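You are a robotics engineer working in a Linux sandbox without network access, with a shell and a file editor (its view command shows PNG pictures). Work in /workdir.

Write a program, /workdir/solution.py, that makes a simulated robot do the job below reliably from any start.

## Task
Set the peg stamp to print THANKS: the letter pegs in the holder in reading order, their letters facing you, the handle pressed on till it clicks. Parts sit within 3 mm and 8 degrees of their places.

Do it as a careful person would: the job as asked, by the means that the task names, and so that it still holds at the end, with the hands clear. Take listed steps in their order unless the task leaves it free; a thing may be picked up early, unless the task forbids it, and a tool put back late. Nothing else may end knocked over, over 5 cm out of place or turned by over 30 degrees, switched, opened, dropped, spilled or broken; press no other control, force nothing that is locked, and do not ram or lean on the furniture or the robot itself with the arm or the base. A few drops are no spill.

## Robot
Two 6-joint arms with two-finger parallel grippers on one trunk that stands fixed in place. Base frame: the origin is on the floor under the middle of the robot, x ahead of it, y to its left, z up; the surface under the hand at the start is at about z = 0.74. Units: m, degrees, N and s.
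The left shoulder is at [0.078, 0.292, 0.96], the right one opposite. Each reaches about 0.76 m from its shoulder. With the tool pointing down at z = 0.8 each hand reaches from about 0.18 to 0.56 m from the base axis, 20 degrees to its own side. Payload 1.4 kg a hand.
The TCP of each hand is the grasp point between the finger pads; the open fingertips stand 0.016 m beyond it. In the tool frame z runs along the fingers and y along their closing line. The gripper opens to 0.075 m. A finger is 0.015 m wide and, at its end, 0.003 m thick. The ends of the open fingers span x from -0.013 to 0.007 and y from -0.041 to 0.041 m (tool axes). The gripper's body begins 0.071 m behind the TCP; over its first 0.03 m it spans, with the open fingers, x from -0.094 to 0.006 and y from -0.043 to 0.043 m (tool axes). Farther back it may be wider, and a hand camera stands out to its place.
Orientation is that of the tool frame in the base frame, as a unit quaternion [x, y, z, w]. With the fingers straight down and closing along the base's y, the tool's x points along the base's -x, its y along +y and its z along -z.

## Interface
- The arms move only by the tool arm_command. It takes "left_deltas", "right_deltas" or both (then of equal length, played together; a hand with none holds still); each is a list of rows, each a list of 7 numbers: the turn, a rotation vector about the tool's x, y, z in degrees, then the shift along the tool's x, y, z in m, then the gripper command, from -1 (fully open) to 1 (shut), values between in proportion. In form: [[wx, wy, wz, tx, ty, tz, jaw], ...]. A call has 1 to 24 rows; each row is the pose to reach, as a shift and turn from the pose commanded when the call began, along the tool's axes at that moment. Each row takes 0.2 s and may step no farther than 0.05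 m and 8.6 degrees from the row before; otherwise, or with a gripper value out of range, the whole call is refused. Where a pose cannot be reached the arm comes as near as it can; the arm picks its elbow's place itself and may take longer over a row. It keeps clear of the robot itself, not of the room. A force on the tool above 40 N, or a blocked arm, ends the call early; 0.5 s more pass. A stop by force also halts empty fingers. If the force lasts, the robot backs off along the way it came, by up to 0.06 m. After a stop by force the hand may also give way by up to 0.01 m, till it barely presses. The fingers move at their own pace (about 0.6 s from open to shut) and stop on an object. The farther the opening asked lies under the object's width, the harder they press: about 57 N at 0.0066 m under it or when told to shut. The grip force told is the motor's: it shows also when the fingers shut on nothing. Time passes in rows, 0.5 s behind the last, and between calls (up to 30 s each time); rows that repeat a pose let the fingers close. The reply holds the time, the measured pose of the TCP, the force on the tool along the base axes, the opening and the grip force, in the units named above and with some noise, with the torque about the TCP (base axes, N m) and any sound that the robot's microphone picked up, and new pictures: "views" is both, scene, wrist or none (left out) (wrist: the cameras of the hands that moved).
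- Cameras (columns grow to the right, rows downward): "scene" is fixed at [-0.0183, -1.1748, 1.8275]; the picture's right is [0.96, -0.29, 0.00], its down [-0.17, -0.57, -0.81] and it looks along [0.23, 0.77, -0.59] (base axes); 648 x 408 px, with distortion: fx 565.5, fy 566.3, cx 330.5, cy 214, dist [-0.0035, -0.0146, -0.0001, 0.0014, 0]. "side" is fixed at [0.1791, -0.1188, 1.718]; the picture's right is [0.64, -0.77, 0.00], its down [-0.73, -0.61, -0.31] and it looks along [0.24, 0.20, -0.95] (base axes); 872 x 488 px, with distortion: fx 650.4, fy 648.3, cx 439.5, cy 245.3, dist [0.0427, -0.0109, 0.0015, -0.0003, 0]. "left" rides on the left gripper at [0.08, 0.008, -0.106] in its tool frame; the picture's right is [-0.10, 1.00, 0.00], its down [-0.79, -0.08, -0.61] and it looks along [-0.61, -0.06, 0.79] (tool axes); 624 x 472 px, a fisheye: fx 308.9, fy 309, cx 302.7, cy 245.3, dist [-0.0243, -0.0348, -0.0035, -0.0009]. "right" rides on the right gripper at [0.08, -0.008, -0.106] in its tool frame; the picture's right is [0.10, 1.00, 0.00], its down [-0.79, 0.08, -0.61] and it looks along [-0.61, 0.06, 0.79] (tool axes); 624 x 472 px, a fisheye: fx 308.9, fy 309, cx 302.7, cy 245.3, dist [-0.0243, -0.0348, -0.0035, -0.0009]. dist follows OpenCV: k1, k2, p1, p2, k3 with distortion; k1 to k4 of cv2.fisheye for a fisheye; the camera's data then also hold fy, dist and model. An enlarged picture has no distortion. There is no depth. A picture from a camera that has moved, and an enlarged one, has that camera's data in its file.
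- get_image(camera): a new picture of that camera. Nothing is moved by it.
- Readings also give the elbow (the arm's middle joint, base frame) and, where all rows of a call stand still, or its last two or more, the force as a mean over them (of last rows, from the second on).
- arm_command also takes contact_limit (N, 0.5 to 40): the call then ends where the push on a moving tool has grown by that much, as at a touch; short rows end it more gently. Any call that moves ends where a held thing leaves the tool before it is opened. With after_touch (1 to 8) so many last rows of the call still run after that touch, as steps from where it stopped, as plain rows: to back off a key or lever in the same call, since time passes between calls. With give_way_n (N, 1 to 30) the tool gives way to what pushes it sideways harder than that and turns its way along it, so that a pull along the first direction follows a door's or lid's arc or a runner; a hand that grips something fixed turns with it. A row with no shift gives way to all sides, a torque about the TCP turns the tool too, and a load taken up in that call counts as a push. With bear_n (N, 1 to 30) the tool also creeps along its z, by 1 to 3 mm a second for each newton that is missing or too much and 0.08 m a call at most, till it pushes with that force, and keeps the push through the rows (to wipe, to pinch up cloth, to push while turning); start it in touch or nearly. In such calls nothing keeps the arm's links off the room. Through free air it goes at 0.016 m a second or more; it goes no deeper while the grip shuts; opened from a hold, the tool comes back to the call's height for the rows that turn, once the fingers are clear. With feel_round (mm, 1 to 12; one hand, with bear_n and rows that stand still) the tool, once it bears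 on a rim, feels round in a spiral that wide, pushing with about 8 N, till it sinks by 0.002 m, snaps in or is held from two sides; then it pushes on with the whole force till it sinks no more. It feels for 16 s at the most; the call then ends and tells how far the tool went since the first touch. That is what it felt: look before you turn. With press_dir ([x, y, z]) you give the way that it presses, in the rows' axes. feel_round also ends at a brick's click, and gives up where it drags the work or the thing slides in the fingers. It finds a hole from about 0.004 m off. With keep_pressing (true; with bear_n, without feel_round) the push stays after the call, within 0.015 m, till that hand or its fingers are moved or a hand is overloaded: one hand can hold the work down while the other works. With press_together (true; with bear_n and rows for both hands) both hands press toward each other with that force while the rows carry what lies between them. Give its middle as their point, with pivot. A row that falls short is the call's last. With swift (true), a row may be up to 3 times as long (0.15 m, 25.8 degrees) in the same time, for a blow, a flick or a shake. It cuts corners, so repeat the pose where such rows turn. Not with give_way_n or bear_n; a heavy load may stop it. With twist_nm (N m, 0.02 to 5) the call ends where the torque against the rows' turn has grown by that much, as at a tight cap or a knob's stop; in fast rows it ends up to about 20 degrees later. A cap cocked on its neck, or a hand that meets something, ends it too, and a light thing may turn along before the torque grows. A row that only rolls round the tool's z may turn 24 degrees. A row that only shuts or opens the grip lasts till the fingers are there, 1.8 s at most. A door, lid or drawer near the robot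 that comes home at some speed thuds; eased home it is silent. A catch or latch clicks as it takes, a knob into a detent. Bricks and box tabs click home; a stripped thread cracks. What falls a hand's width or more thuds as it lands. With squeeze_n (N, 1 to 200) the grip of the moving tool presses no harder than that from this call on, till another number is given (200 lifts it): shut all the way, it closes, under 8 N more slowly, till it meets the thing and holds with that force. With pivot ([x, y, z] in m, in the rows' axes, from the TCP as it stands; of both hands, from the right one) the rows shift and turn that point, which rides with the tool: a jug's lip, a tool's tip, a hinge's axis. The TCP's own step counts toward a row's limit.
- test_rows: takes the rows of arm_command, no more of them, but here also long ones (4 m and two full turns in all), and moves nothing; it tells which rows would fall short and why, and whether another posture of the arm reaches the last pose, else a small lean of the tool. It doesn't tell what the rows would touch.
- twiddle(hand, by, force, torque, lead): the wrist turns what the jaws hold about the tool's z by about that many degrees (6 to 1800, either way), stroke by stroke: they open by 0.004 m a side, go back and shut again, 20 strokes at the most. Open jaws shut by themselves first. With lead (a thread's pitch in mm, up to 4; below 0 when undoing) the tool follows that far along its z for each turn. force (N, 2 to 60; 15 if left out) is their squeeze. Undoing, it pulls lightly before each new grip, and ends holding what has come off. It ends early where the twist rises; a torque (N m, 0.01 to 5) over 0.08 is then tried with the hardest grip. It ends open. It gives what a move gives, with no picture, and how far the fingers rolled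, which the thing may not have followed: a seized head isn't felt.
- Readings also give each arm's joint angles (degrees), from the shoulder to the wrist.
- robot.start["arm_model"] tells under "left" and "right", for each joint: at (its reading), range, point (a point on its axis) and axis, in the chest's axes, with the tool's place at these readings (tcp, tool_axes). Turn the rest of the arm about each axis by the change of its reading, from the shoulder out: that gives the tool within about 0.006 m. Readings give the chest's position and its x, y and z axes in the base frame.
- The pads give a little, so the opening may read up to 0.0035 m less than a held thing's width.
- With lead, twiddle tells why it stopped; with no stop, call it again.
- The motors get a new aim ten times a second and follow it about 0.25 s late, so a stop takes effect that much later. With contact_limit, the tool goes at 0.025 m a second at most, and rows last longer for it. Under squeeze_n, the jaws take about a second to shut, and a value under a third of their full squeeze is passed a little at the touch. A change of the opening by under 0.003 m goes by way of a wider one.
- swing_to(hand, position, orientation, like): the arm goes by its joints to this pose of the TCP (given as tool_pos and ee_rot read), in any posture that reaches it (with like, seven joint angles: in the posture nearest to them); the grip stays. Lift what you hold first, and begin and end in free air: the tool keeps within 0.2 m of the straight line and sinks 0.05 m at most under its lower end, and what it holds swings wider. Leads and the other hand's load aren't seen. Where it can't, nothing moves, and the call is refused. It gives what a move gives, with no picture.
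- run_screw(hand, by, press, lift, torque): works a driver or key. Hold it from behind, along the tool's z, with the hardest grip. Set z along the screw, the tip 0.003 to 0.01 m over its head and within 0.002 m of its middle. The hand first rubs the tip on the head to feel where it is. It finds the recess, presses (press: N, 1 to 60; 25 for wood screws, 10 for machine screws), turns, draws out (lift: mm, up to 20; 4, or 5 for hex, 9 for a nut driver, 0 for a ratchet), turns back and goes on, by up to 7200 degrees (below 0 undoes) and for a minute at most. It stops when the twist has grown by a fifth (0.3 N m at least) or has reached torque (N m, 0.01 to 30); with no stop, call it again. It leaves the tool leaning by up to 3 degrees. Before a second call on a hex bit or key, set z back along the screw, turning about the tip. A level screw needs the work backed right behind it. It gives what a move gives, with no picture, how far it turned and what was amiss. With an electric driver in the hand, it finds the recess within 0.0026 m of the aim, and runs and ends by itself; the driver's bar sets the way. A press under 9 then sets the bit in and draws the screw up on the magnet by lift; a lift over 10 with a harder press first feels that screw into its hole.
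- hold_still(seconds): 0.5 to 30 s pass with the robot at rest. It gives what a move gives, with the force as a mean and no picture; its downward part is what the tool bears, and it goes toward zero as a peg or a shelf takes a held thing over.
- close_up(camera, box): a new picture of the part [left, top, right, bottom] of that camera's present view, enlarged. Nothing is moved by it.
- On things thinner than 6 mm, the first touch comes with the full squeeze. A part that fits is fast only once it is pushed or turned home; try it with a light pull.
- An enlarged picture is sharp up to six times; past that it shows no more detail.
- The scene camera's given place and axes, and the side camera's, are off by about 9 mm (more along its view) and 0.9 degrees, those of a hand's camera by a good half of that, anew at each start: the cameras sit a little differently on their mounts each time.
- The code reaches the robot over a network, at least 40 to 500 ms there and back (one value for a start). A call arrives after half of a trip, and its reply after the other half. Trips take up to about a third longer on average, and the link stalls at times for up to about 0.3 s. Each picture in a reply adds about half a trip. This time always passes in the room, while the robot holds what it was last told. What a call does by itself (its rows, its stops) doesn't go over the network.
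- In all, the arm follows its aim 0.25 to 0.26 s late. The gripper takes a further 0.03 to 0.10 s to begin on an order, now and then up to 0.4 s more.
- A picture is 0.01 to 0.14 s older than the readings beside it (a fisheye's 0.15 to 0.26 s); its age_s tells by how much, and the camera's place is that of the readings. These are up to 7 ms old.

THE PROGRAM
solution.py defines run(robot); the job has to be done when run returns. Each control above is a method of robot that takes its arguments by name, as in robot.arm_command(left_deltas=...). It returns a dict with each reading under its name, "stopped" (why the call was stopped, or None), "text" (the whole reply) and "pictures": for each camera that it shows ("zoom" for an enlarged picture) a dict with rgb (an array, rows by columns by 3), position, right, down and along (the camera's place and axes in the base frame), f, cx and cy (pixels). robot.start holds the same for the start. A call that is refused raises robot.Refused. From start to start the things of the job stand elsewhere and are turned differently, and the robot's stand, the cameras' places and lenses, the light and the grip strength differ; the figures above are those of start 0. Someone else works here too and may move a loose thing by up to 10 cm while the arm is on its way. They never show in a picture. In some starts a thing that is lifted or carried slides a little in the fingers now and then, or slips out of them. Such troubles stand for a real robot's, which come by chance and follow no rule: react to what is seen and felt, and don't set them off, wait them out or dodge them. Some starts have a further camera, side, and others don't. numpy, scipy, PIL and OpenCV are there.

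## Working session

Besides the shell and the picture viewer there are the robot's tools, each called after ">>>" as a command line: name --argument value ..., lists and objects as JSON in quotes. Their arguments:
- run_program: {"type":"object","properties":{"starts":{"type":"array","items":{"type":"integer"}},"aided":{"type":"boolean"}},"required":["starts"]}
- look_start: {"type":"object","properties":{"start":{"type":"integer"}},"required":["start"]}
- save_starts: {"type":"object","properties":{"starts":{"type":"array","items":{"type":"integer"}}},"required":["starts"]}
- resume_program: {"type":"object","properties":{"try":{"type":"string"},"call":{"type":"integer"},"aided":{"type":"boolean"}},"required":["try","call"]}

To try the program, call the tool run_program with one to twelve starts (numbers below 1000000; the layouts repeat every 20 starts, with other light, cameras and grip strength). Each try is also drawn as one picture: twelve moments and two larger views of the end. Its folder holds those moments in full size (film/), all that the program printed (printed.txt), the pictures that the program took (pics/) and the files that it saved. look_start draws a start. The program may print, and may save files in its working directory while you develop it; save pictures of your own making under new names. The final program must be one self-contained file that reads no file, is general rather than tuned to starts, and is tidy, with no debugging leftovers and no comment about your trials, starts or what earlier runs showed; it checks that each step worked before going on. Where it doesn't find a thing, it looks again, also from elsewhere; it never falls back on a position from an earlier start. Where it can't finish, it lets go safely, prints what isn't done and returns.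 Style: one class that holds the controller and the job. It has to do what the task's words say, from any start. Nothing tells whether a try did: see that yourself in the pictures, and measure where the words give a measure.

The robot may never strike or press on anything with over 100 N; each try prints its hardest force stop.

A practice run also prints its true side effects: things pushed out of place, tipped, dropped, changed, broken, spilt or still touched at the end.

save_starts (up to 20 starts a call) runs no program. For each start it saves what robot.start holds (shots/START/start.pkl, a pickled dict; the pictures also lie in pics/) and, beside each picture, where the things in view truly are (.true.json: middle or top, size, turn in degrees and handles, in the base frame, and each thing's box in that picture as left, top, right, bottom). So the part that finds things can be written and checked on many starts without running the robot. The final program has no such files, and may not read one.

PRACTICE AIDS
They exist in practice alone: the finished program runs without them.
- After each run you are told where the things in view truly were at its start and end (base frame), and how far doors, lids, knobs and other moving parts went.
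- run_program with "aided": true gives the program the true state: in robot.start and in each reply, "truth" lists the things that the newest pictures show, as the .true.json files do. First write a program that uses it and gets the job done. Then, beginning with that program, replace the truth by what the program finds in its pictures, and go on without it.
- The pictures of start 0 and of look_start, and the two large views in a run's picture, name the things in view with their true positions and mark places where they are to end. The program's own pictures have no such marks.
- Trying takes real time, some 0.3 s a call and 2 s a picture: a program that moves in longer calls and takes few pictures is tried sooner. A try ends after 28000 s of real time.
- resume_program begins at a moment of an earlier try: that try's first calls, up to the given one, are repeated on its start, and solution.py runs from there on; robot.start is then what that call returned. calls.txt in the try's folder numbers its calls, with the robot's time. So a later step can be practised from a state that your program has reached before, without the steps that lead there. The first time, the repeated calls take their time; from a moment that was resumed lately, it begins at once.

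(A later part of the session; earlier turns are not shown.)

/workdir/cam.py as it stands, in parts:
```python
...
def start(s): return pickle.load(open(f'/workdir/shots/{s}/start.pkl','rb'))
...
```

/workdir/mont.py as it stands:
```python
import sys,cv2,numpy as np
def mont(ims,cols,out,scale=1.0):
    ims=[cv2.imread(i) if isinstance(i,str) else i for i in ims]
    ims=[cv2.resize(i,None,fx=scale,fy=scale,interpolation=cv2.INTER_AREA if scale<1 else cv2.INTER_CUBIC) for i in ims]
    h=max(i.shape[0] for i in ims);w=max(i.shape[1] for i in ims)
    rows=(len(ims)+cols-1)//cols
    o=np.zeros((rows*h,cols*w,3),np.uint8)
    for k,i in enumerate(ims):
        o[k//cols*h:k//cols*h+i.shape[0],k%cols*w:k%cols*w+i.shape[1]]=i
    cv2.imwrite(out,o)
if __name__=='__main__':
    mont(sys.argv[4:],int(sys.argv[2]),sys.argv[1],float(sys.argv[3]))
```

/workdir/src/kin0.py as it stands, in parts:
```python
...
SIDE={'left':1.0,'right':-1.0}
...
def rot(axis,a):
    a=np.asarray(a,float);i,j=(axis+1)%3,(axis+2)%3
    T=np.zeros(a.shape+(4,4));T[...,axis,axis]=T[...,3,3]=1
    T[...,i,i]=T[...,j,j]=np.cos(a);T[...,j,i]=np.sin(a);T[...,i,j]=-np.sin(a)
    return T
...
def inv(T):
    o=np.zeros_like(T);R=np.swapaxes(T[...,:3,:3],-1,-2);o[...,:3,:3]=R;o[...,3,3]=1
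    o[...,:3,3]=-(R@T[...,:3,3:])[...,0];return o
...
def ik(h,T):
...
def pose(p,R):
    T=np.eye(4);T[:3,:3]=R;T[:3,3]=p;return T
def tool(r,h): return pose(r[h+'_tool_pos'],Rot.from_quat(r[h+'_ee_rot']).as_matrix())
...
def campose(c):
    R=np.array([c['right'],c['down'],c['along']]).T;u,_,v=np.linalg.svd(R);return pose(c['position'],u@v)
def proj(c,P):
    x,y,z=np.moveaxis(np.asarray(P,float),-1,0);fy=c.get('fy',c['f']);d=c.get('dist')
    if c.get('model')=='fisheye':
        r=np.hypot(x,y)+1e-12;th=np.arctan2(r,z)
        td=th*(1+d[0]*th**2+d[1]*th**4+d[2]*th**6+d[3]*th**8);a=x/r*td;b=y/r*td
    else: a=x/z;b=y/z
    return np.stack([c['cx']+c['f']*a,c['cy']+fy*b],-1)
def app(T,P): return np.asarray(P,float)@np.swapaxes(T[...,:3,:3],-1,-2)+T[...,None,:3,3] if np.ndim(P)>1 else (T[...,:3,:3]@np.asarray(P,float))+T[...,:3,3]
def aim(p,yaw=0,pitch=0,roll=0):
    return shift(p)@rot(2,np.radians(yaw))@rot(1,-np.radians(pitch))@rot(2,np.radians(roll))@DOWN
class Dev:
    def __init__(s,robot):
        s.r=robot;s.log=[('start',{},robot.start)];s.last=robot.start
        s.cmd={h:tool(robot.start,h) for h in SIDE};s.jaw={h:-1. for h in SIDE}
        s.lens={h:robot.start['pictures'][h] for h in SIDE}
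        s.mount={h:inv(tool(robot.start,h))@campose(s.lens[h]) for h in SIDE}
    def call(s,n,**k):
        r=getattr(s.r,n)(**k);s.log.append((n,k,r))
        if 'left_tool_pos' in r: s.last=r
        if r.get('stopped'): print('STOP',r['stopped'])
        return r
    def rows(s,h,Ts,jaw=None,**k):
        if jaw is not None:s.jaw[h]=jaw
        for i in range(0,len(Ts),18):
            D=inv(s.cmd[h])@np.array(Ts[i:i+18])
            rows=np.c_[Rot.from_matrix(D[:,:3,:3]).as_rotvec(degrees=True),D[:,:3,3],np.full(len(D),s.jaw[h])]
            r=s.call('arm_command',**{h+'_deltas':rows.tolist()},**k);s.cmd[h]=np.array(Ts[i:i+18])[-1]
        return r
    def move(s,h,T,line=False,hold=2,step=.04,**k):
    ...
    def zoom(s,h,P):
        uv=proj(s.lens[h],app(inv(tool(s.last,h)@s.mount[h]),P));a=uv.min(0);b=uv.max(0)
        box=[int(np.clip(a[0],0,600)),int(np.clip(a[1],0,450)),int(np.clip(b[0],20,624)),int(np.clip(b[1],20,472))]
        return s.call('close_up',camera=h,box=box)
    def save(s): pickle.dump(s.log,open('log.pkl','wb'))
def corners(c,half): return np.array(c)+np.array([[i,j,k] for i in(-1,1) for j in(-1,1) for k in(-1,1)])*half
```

View /workdir/v/a.png

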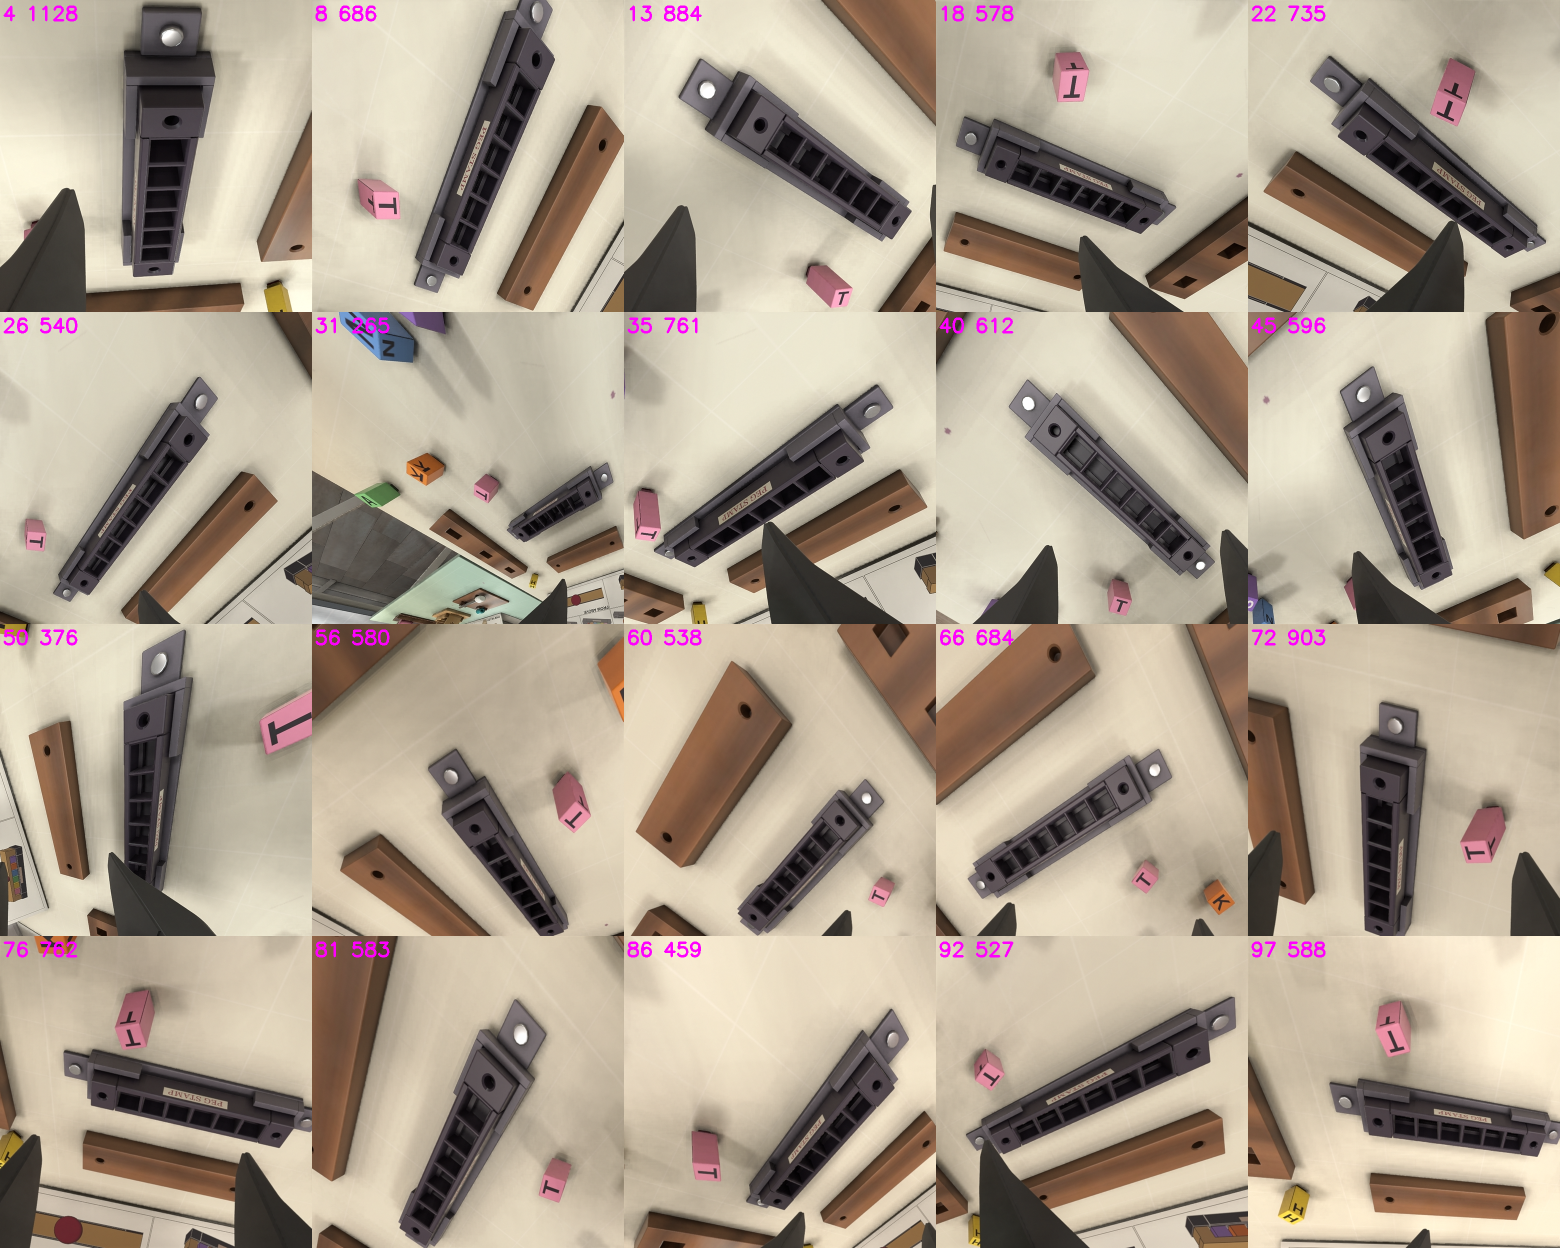

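```bash
cd /workdir; cat > pnp0.py <<'E'
import sys;sys.path.insert(0,'src')
from kin0 import *
from mont import mont
L=pickle.load(open('runs/006_start5/log.pkl','rb'))
ims=[]
for i in (66,35):
    z=L[i][2]['pictures']['zoom'];im=cv2.resize(z['rgb'][...,::-1],None,fx=1.5,fy=1.5,interpolation=cv2.INTER_CUBIC)
    im=(255*(im/255.)**.6).astype(np.uint8)
    for k in range(0,624,50):
        cv2.line(im,(int((k+.5)*1.5),0),(int((k+.5)*1.5),8),(255,0,0));cv2.putText(im,str(k),(int(k*1.5),20),0,.4,(255,0,0))
        cv2.line(im,(0,int((k+.5)*1.5)),(8,int((k+.5)*1.5)),(255,0,0));cv2.putText(im,str(k),(10,int(k*1.5)),0,.4,(255,0,0))
    ims.append(im)
mont(ims,2,'v/a.png')
E
python3 pnp0.py
```

```text
(no output)
```

View /workdir/v/a.png

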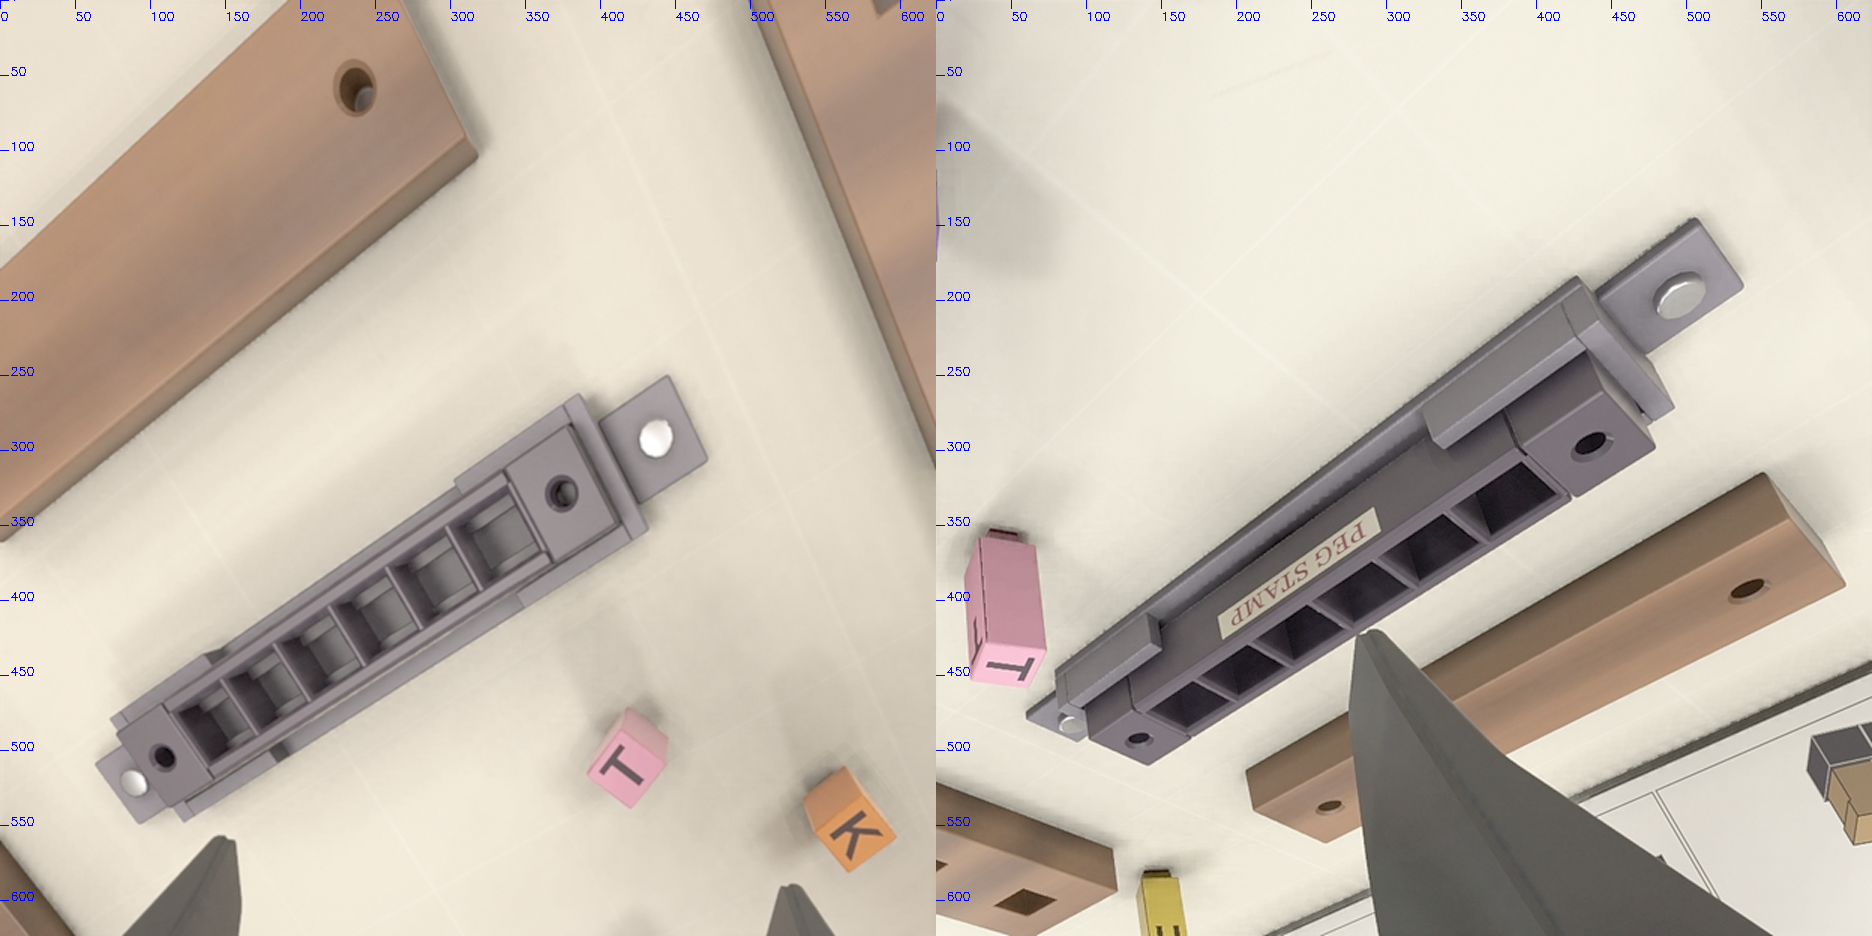

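```bash
cd /workdir; cat >> pnp0.py <<'E'
from scipy.optimize import least_squares
def exp6(x):
    T=np.eye(4);T[:3,:3]=Rot.from_rotvec(x[:3]).as_matrix();T[:3,3]=x[3:];return T
hc=np.array([.475,.065,.74])
pts={66:[((.0135,-.079,.028),(570,426)),((-.0135,-.079,.028),(615,523)),((.0135,.079,.028),(117,734)),((-.0135,.079,.028),(172,808)),((-.068,-.052,.042),(621,765)),((-.114,-.098,.042),(857,833)),((.078,-.088,.018),(462,133))],
35:[((-.0135,.079,.028),(1617,398)),((.0135,.079,.028),(1655,447)),((-.0135,-.079,.028),(1089,737)),((.0135,-.079,.028),(1150,765)),((-.068,-.052,.042),(1008,665)),((.078,.088,.018),(1790,512)),((.122,.088,.018),(1845,584)),((.078,-.088,.018),(1253,808)),((.122,-.088,.018),(1327,842))]}
out=[];C={}
for i in pts:
    z=L[i][2]['pictures']['zoom'];P=np.array([p for p,_ in pts[i]])+hc;U=(np.array([u for _,u in pts[i]])%936+.5)/1.5-.5
    C0=campose(z);r=least_squares(lambda x:(proj(z,app(inv(C0@exp6(x)),P))-U).ravel(),np.zeros(6))
    print(i,np.degrees(r.x[:3]),r.x[3:]*1e3,r.fun.round(1));C[i]=C0@exp6(r.x)
pickle.dump(C,open('v/C.pkl','wb'))
def rect(i,plane,val,a0,a1,b0,b1,k=8):
    z=L[i][2]['pictures']['zoom'];A,B=np.meshgrid(np.arange(a0,a1,1/k),np.arange(b1,b0,-1/k))
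    P=(np.stack([B,A,0*A+val],-1) if plane=='z' else np.stack([0*A+val,A,B],-1))*1e-3+hc
    uv=proj(z,app(inv(C[i]),P.reshape(-1,3))).reshape(*A.shape,2).astype(np.float32)
    im=cv2.remap(z['rgb'][...,::-1],uv[...,0],uv[...,1],cv2.INTER_CUBIC);im=(255*(im/255.)**.6).astype(np.uint8)
    for a in range(a0,a1,10):cv2.line(im,((a-a0)*k,0),((a-a0)*k,12),(255,0,0));cv2.putText(im,str(a),((a-a0)*k,25),0,.45,(255,0,0))
    for b in range(b0,b1,5):cv2.line(im,(0,(b1-b)*k),(12,(b1-b)*k),(255,0,0));cv2.putText(im,str(b),(12,(b1-b)*k),0,.45,(255,0,0))
    return im
cv2.imwrite('v/a.png',np.vstack([rect(66,'z',28,-110,110,-25,25),rect(66,'z',16,-110,110,-25,25),rect(66,'z',2,-110,110,-25,25),rect(35,'x',-13.5,-110,110,-5,35),rect(35,'x',-19,-110,110,-5,35)]))
E
python3 pnp0.py
```

```text
66 [1.00258254 2.75856617 4.64793237] [10.27150561 -9.33286582 -7.23037292] [-3.5 -3.1  1.4  0.  -0.2 -0.4  0.7  1.1  2.6  2.4 -2.5 -0.2  1.5  0.5]
35 [ 0.87935083 -1.5743315   1.13502896] [-1.52425489  1.07487538  5.15861958] [-6.  -4.7  4.7  2.  -0.6  0.9 -0.3  0.2  3.5  1.4  0.3  2.9  1.  -0.2
 -1.3 -0.6 -1.7 -1.8]
```

View /workdir/v/a.png

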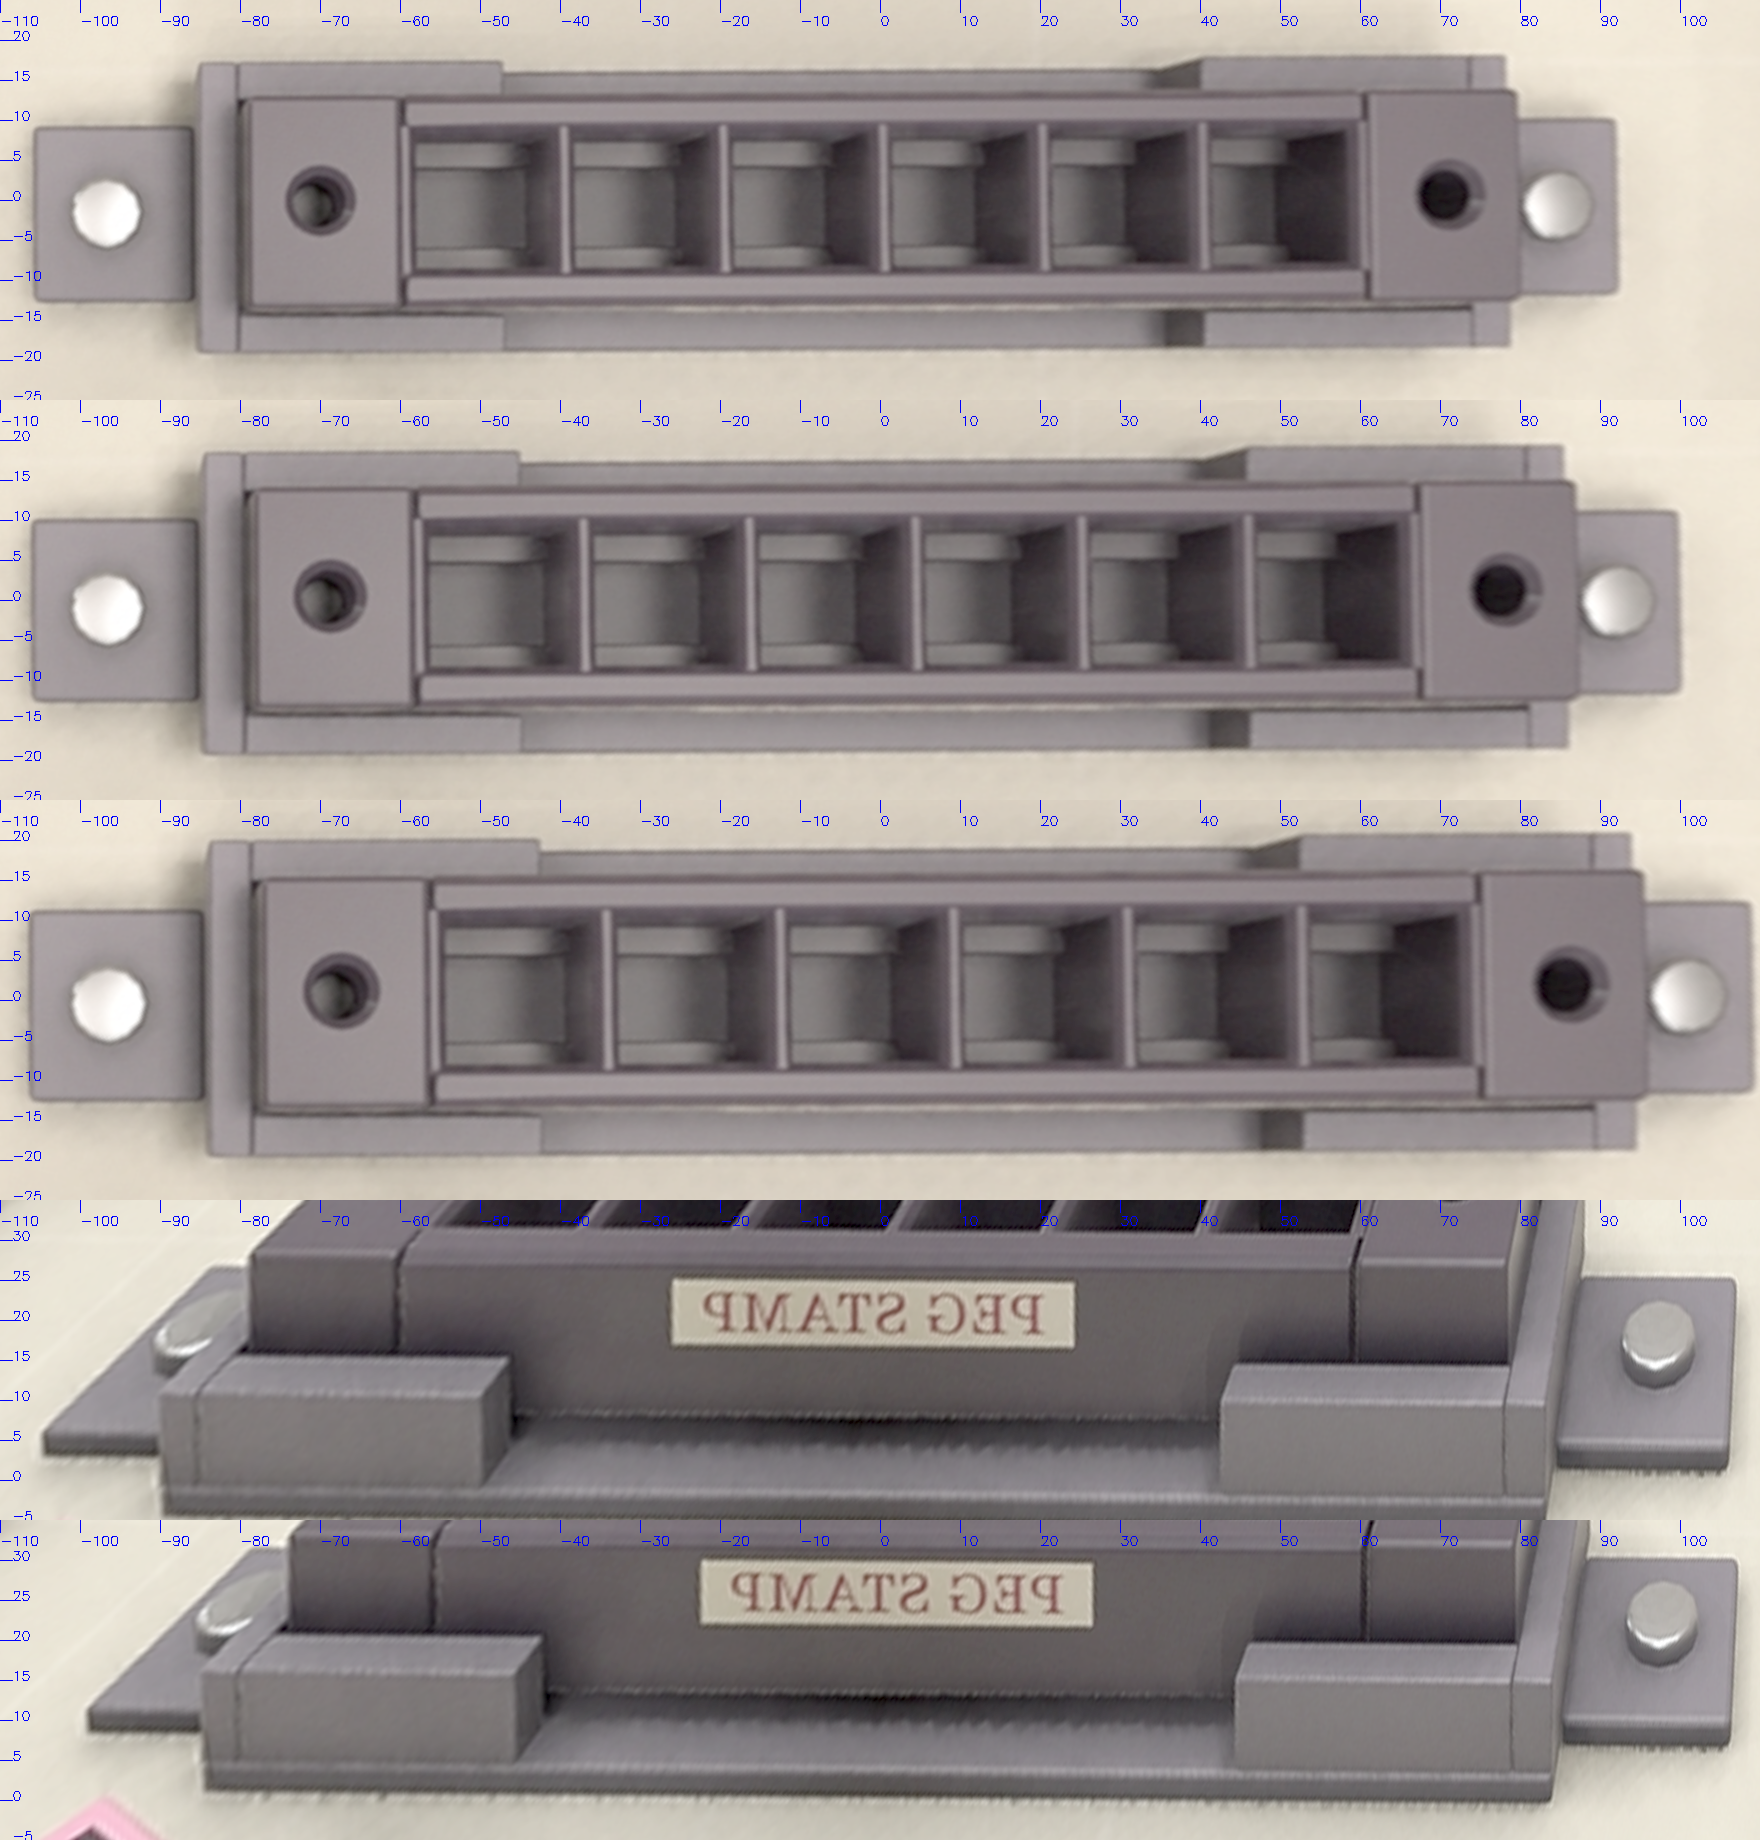

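```bash
cd /workdir; cat > e2.py <<'E'
def run(robot):
    d=Dev(robot)
    park={h:aim([.27,.42*SIDE[h],.98],20*SIDE[h]) for h in SIDE}
    d.move('right',park['right'])
    h='left';c=robot.start['pictures']['side'];C=campose(c)
    for cam,roll,jaw in (('side',0,-1),('side',0,1),('side',90,1),('side',-90,1)):
        p=np.array([.48,.05,1.05]);v=C[:3,3]-(p+[-.05,.05,0]);v/=np.linalg.norm(v)
        z=np.array([.707,-.707,0]);z-=v*(z@v);z/=np.linalg.norm(z)
        T=pose(p,np.array([-v,np.cross(z,-v),z]).T)@rot(2,np.radians(roll));print(ik(h,T))
        d.move(h,T,jaw=jaw,hold=5)
        for P,w in (([-.01,0,-.08],.13),([-.02,0,-.03],.06)):
            uv=proj(c,app(inv(C),app(tool(d.last,h),P)));k=w/.75*c['f']
            d.call('close_up',camera='side',box=[int(max(0,uv[0]-k)),int(max(0,uv[1]-k)),int(min(c['rgb'].shape[1],uv[0]+k)),int(min(c['rgb'].shape[0],uv[1]+k))])
    d.move(h,aim([.3,.5,.9],0),jaw=-1)
    for jaw in (-1,-.5,0,.3,.6,1):
        d.move(h,d.cmd[h],jaw=jaw,hold=6,views='wrist');d.zoom(h,app(tool(d.last,h),corners([0,0,0],[.02,.05,.02])))
    d.move(h,park[h],jaw=-1)
    h='right';hc=np.array([.497,-.193,.753])
    for p,y,pi,ro in (([.52,-.193,.84],0,10,0),([.45,-.193,.82],0,30,0),([.497,-.16,.84],0,10,90),([.497,-.22,.84],0,10,-90),([.52,-.15,.83],0,20,50),([.52,-.23,.83],0,20,-50)):
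        T=aim(p,y,pi,ro);print(ik(h,T)[1])
        d.move(h,T,hold=4,views='wrist');d.zoom(h,corners(hc,[.045,.08,.01]))
    hc=np.array([.306,-.051,.761])
    for p,y,pi,ro in (([.306,-.051,.81],0,0,0),([.306,-.051,.81],0,0,80),([.306,-.051,.81],0,0,150),([.306,-.051,.81],0,0,-60),([.296,-.051,.81],0,40,0)):
        T=aim(p,y,pi,ro);print(ik(h,T)[1])
        d.move(h,T,hold=4,views='wrist');d.zoom(h,corners(hc,[.025,.025,.025]))
    d.save()
E
cat src/kin0.py e2.py > solution.py
```

```text
(no output)
```

>>> run_program --starts '[9]'

```text
start 9: the program ran to its end; ended at 97 s after 55 calls; force stops 0; side effects: none; picture: runs/007_start9/film.png
truly, at the start (base frame, m): letter peg middle [0.397, 0.32, 0.761], turned -113.0 degrees; letter peg middle [0.306, -0.051, 0.761], turned 77.0 degrees; letter peg middle [0.534, 0.044, 0.761], turned -25.0 degrees; letter peg middle [0.274, 0.057, 0.761], turned 138.0 degrees; letter peg middle [0.269, -0.021, 0.761], turned -83.0 degrees; letter peg middle [0.337, 0.321, 0.761], turned -20.0 degrees; stamp handle middle [0.497, -0.193, 0.753], turned 87.0 degrees; letter rack middle [0.375, 0.2, 0.75], turned -90.0 degrees; letter rack middle [0.375, -0.17, 0.75], turned -90.0 degrees; peg holder middle [0.375, 0.015, 0.758], turned -90.0 degrees; handle rest middle [0.475, 0.015, 0.749], turned -90.0 degrees; pink postal box right inner wall middle [0.323, 0.418, 0.741], turned to 0.0 degrees (shut 90.0, open 0.0); pink postal box right wall top middle [0.323, 0.444, 0.741], turned to 0.0 degrees (shut 90.0, open 0.0); pink postal box right outer wall middle [0.323, 0.47, 0.741], turned to 0.0 degrees (shut 90.0, open 0.0); pink postal box right back ear middle [0.399, 0.474, 0.741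], turned to 0.0 degrees (shut 90.0, open 0.0); pink postal box right front ear middle [0.247, 0.474, 0.741], turned to -0.0 degrees (shut 90.0, open 0.0)
truly, at the end (base frame, m): letter peg middle [0.397, 0.32, 0.761], turned -113.0 degrees; letter peg middle [0.306, -0.051, 0.761], turned 77.0 degrees; letter peg middle [0.534, 0.044, 0.761], turned -25.0 degrees; letter peg middle [0.274, 0.057, 0.761], turned 138.0 degrees; letter peg middle [0.269, -0.021, 0.761], turned -83.0 degrees; letter peg middle [0.337, 0.321, 0.761], turned -20.0 degrees; stamp handle middle [0.497, -0.193, 0.753], turned 87.0 degrees; peg holder middle [0.375, 0.015, 0.758], turned -90.0 degrees; letter rack middle [0.375, -0.17, 0.75], turned -90.0 degrees; handle rest middle [0.475, 0.015, 0.749], turned -90.0 degrees; pink postal box right inner wall middle [0.323, 0.418, 0.741], turned to 0.0 degrees (shut 90.0, open 0.0); pink postal box right wall top middle [0.323, 0.444, 0.741], turned to 0.0 degrees (shut 90.0, open 0.0); pink postal box right front ear middle [0.247, 0.474, 0.741], turned to -0.0 degrees (shut 90.0, open 0.0); pink postal box right outer wall middle [0.323, 0.47, 0.741], turned to 0.0 degrees (shut 90.0, open 0.0); letter rack middle [0.375, 0.2, 0.75], turned -90.0 degrees; pink postal box right back ear middle [0.399, 0.474, 0.741], turned to 0.0 degrees (shut 90.0, open 0.0)
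truly, parts that move: pink postal box right inner wall turns from 90 (shut) to 0 (open) degrees: 0 at the start, 0 to 0 on the way, 0 at the end; pink postal box right wall top turns from 90 (shut) to 0 (open) degrees: 0 at the start, 0 to 0 on the way, 0 at the end; pink postal box right outer wall turns from 90 (shut) to 0 (open) degrees: 0 at the start, 0 to 0 on the way, 0 at the end; pink postal box right back ear turns from 90 (shut) to 0 (open) degrees: 0 at the start, 0 to 0 on the way, 0 at the end; pink postal box right front ear turns from 90 (shut) to 0 (open) degrees: -0 at the start, -0 to -0 on the way, -0 at the end; pink postal box front wall turns from 90 (shut) to 0 (open) degrees: 0 at the start, 0 to 0 on the way, 0 at the end; pink postal box back wall turns from 90 (shut) to 0 (open) degrees: -0 at the start, -0 to -0 on the way, -0 at the end; pink postal box right lid wing turns from 90 (shut) to 0 (open) degrees: 0 at the start, 0 to 0 on the way, 0 at the end
(array([ 0.41821668,  0.18247188,  2.38617612, -1.19539215,  1.14366046,
       -0.27861713]), np.float64(0.3404975960465797))
(array([ 0.41821668,  0.18247188,  2.38617612, -1.19539215,  1.14366046,
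       -0.27861713]), np.float64(0.3404975960465797))
(array([ 0.50334935,  0.37882158,  2.44759135, -1.44648836,  1.22719507,
       -1.86713819]), np.float64(0.08940137751621569))
(array([ 0.27835553,  0.36205315,  2.28357359, -1.28780712,  1.00672189,
        1.32455976]), np.float64(0.24808262159385253))
0.5424640772734457
1.0024027133607056
0.6850996615426248
0.40204095497679737
0.8590912864934142
0.9890047847323946
0.745417832648442
0.7347651179598764
0.3579103334919176
0.3455759338181881
0.7146461546902376
```

```bash
cd /workdir; cat runs/007_start9/printed.txt; python3 - <<'E'
import sys;sys.path.insert(0,'src')
from kin0 import *
from mont import mont
L=pickle.load(open('runs/007_start9/log.pkl','rb'))
Z=[(i,r['pictures']['zoom']) for i,(n,k,r) in enumerate(L) if n=='close_up']
print([i for i,z in Z])
ims=[]
for n,(i,z) in enumerate(Z[:8]):
    j=i-1 if L[i-1][0]=='arm_command' else i-2
    T=tool(L[j][2],'left');k=2 if n%2==0 else 5
    A,B=np.meshgrid(np.arange(-200,40,1/k) if k==2 else np.arange(-80,30,1/k),np.arange(-130,130,1/k) if k==2 else np.arange(-70,50,1/k))
    P=(np.stack([0*A-(20 if k==2 else 0),B,A],-1) if n<4 else np.stack([B,0*A,A],-1))*1e-3
    uv=proj(z,app(inv(campose(z))@T,P.reshape(-1,3))).reshape(*A.shape,2).astype(np.float32)
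    im=cv2.remap(z['rgb'][...,::-1],uv[...,0],uv[...,1],cv2.INTER_CUBIC);im=(255*(im/255.)**.55).astype(np.uint8)
    st=20 if k==2 else 10;a0=int(A[0,0]);b0=int(B[0,0])
    for a in range(a0,int(A[0,-1]),st):cv2.line(im,((a-a0)*k,0),((a-a0)*k,8),(255,0,0));cv2.putText(im,str(a),((a-a0)*k,20),0,.4,(255,0,0))
    for b in range(b0,int(B[-1,0]),st):cv2.line(im,(0,(b-b0)*k),(8,(b-b0)*k),(255,0,0));cv2.putText(im,str(b),(8,(b-b0)*k),0,.4,(255,0,0))
    ims.append(im)
mont([ims[k] for k in (0,4,6,1,3,5)],3,'v/a.png')
E
```

```text
(array([ 0.41821668,  0.18247188,  2.38617612, -1.19539215,  1.14366046,
       -0.27861713]), np.float64(0.3404975960465797))
(array([ 0.41821668,  0.18247188,  2.38617612, -1.19539215,  1.14366046,
       -0.27861713]), np.float64(0.3404975960465797))
(array([ 0.50334935,  0.37882158,  2.44759135, -1.44648836,  1.22719507,
       -1.86713819]), np.float64(0.08940137751621569))
(array([ 0.27835553,  0.36205315,  2.28357359, -1.28780712,  1.00672189,
        1.32455976]), np.float64(0.24808262159385253))
0.5424640772734457
1.0024027133607056
0.6850996615426248
0.40204095497679737
0.8590912864934142
0.9890047847323946
0.745417832648442
0.7347651179598764
0.3579103334919176
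0.3455759338181881
0.7146461546902376
[4, 5, 7, 8, 10, 11, 14, 15, 19, 21, 23, 25, 27, 29, 32, 34, 36, 39, 42, 44, 46, 48, 50, 53, 55]
```

View /workdir/v/a.png

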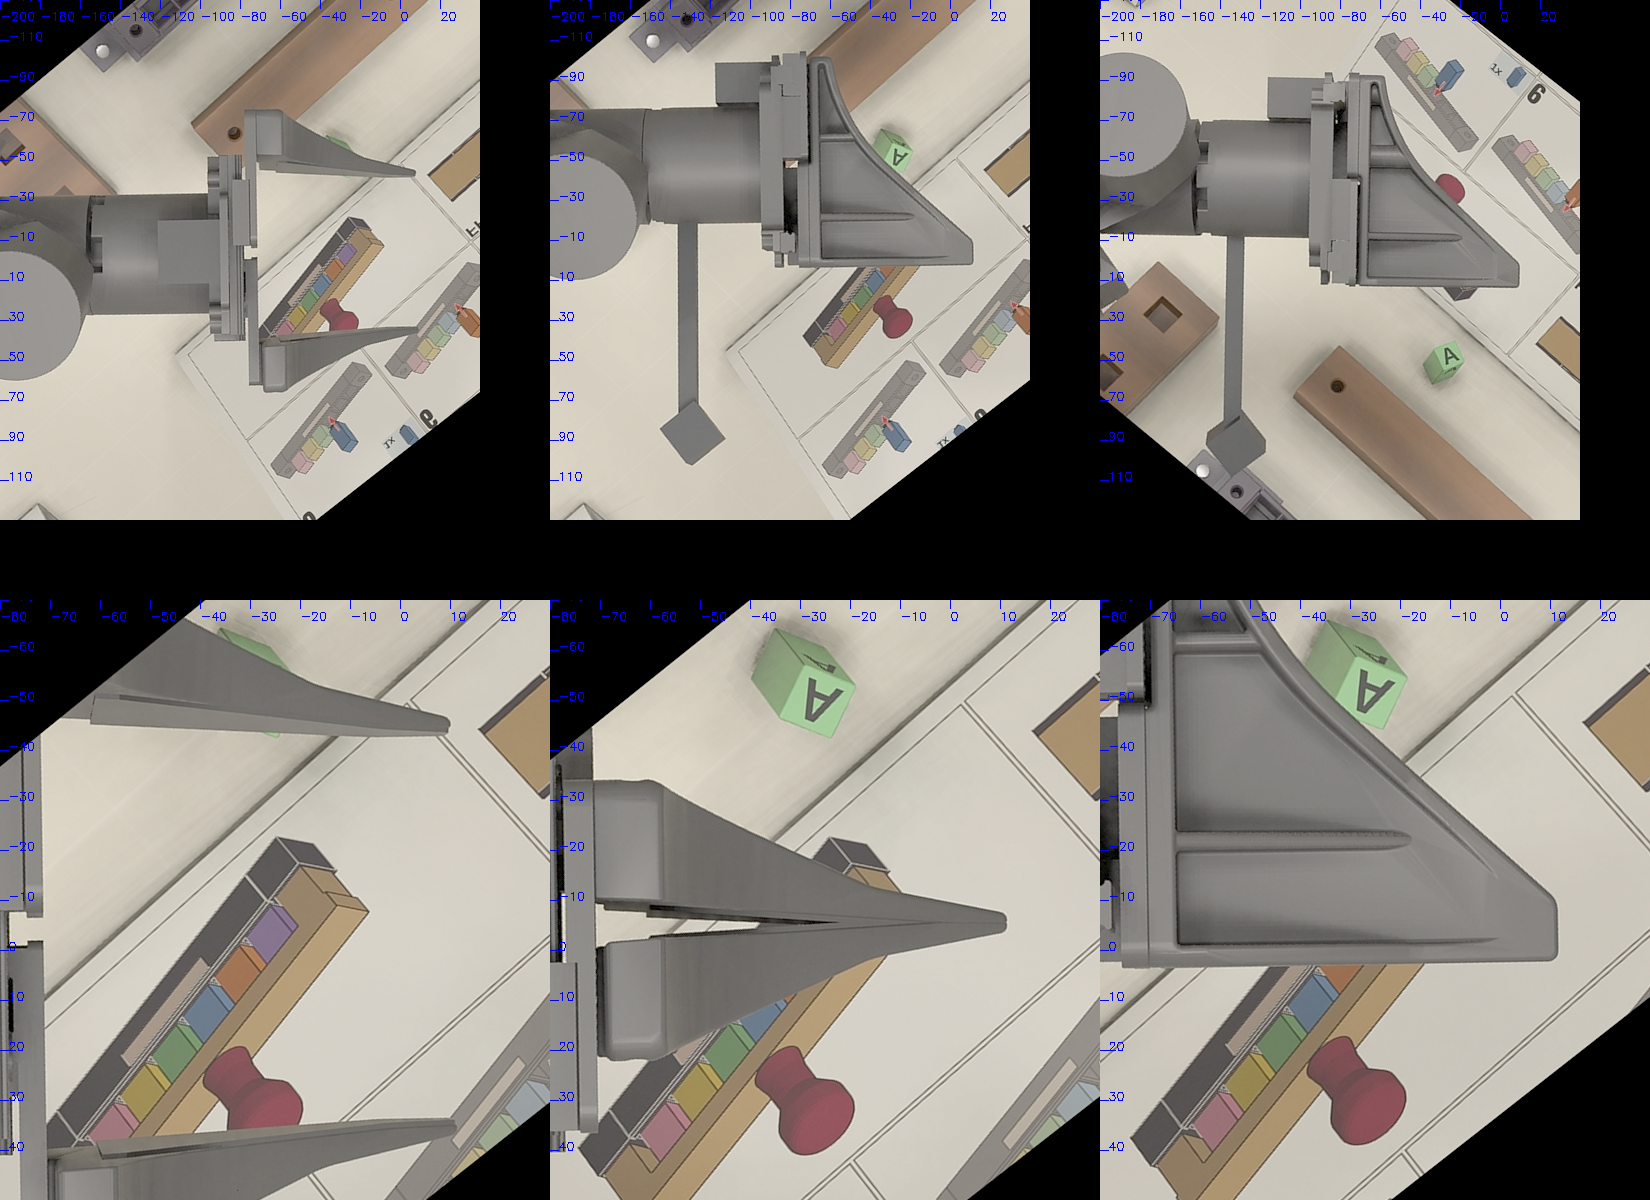

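```bash
cd /workdir; python3 - <<'E'
import sys;sys.path.insert(0,'src')
from kin0 import *
from mont import mont
L=pickle.load(open('runs/007_start9/log.pkl','rb'))
ims=[]
for i in (19,25,29,32,34,36,42,44,46,48,53,55):
    z=L[i][2]['pictures']['zoom'];im=z['rgb'][...,::-1].copy();cv2.putText(im,f"{i} {z['f']:.0f}",(5,40),0,1,(255,0,255),2);ims.append(im)
mont(ims,4,'v/a.png',.72)
for n,k,r in L[17:30]:
    if n=='arm_command':print(k['left_deltas'][-1][-1],r['left_gripper_width'],r['left_grip_force'])
E
```

```text
-1.0 0.075 0.0
-1.0 0.075 0.0
-0.5 0.0561 0.0
0.0 0.038 0.0
0.3 0.0262 0.2
0.6 0.0152 0.0
1.0 0.0 39.1
```

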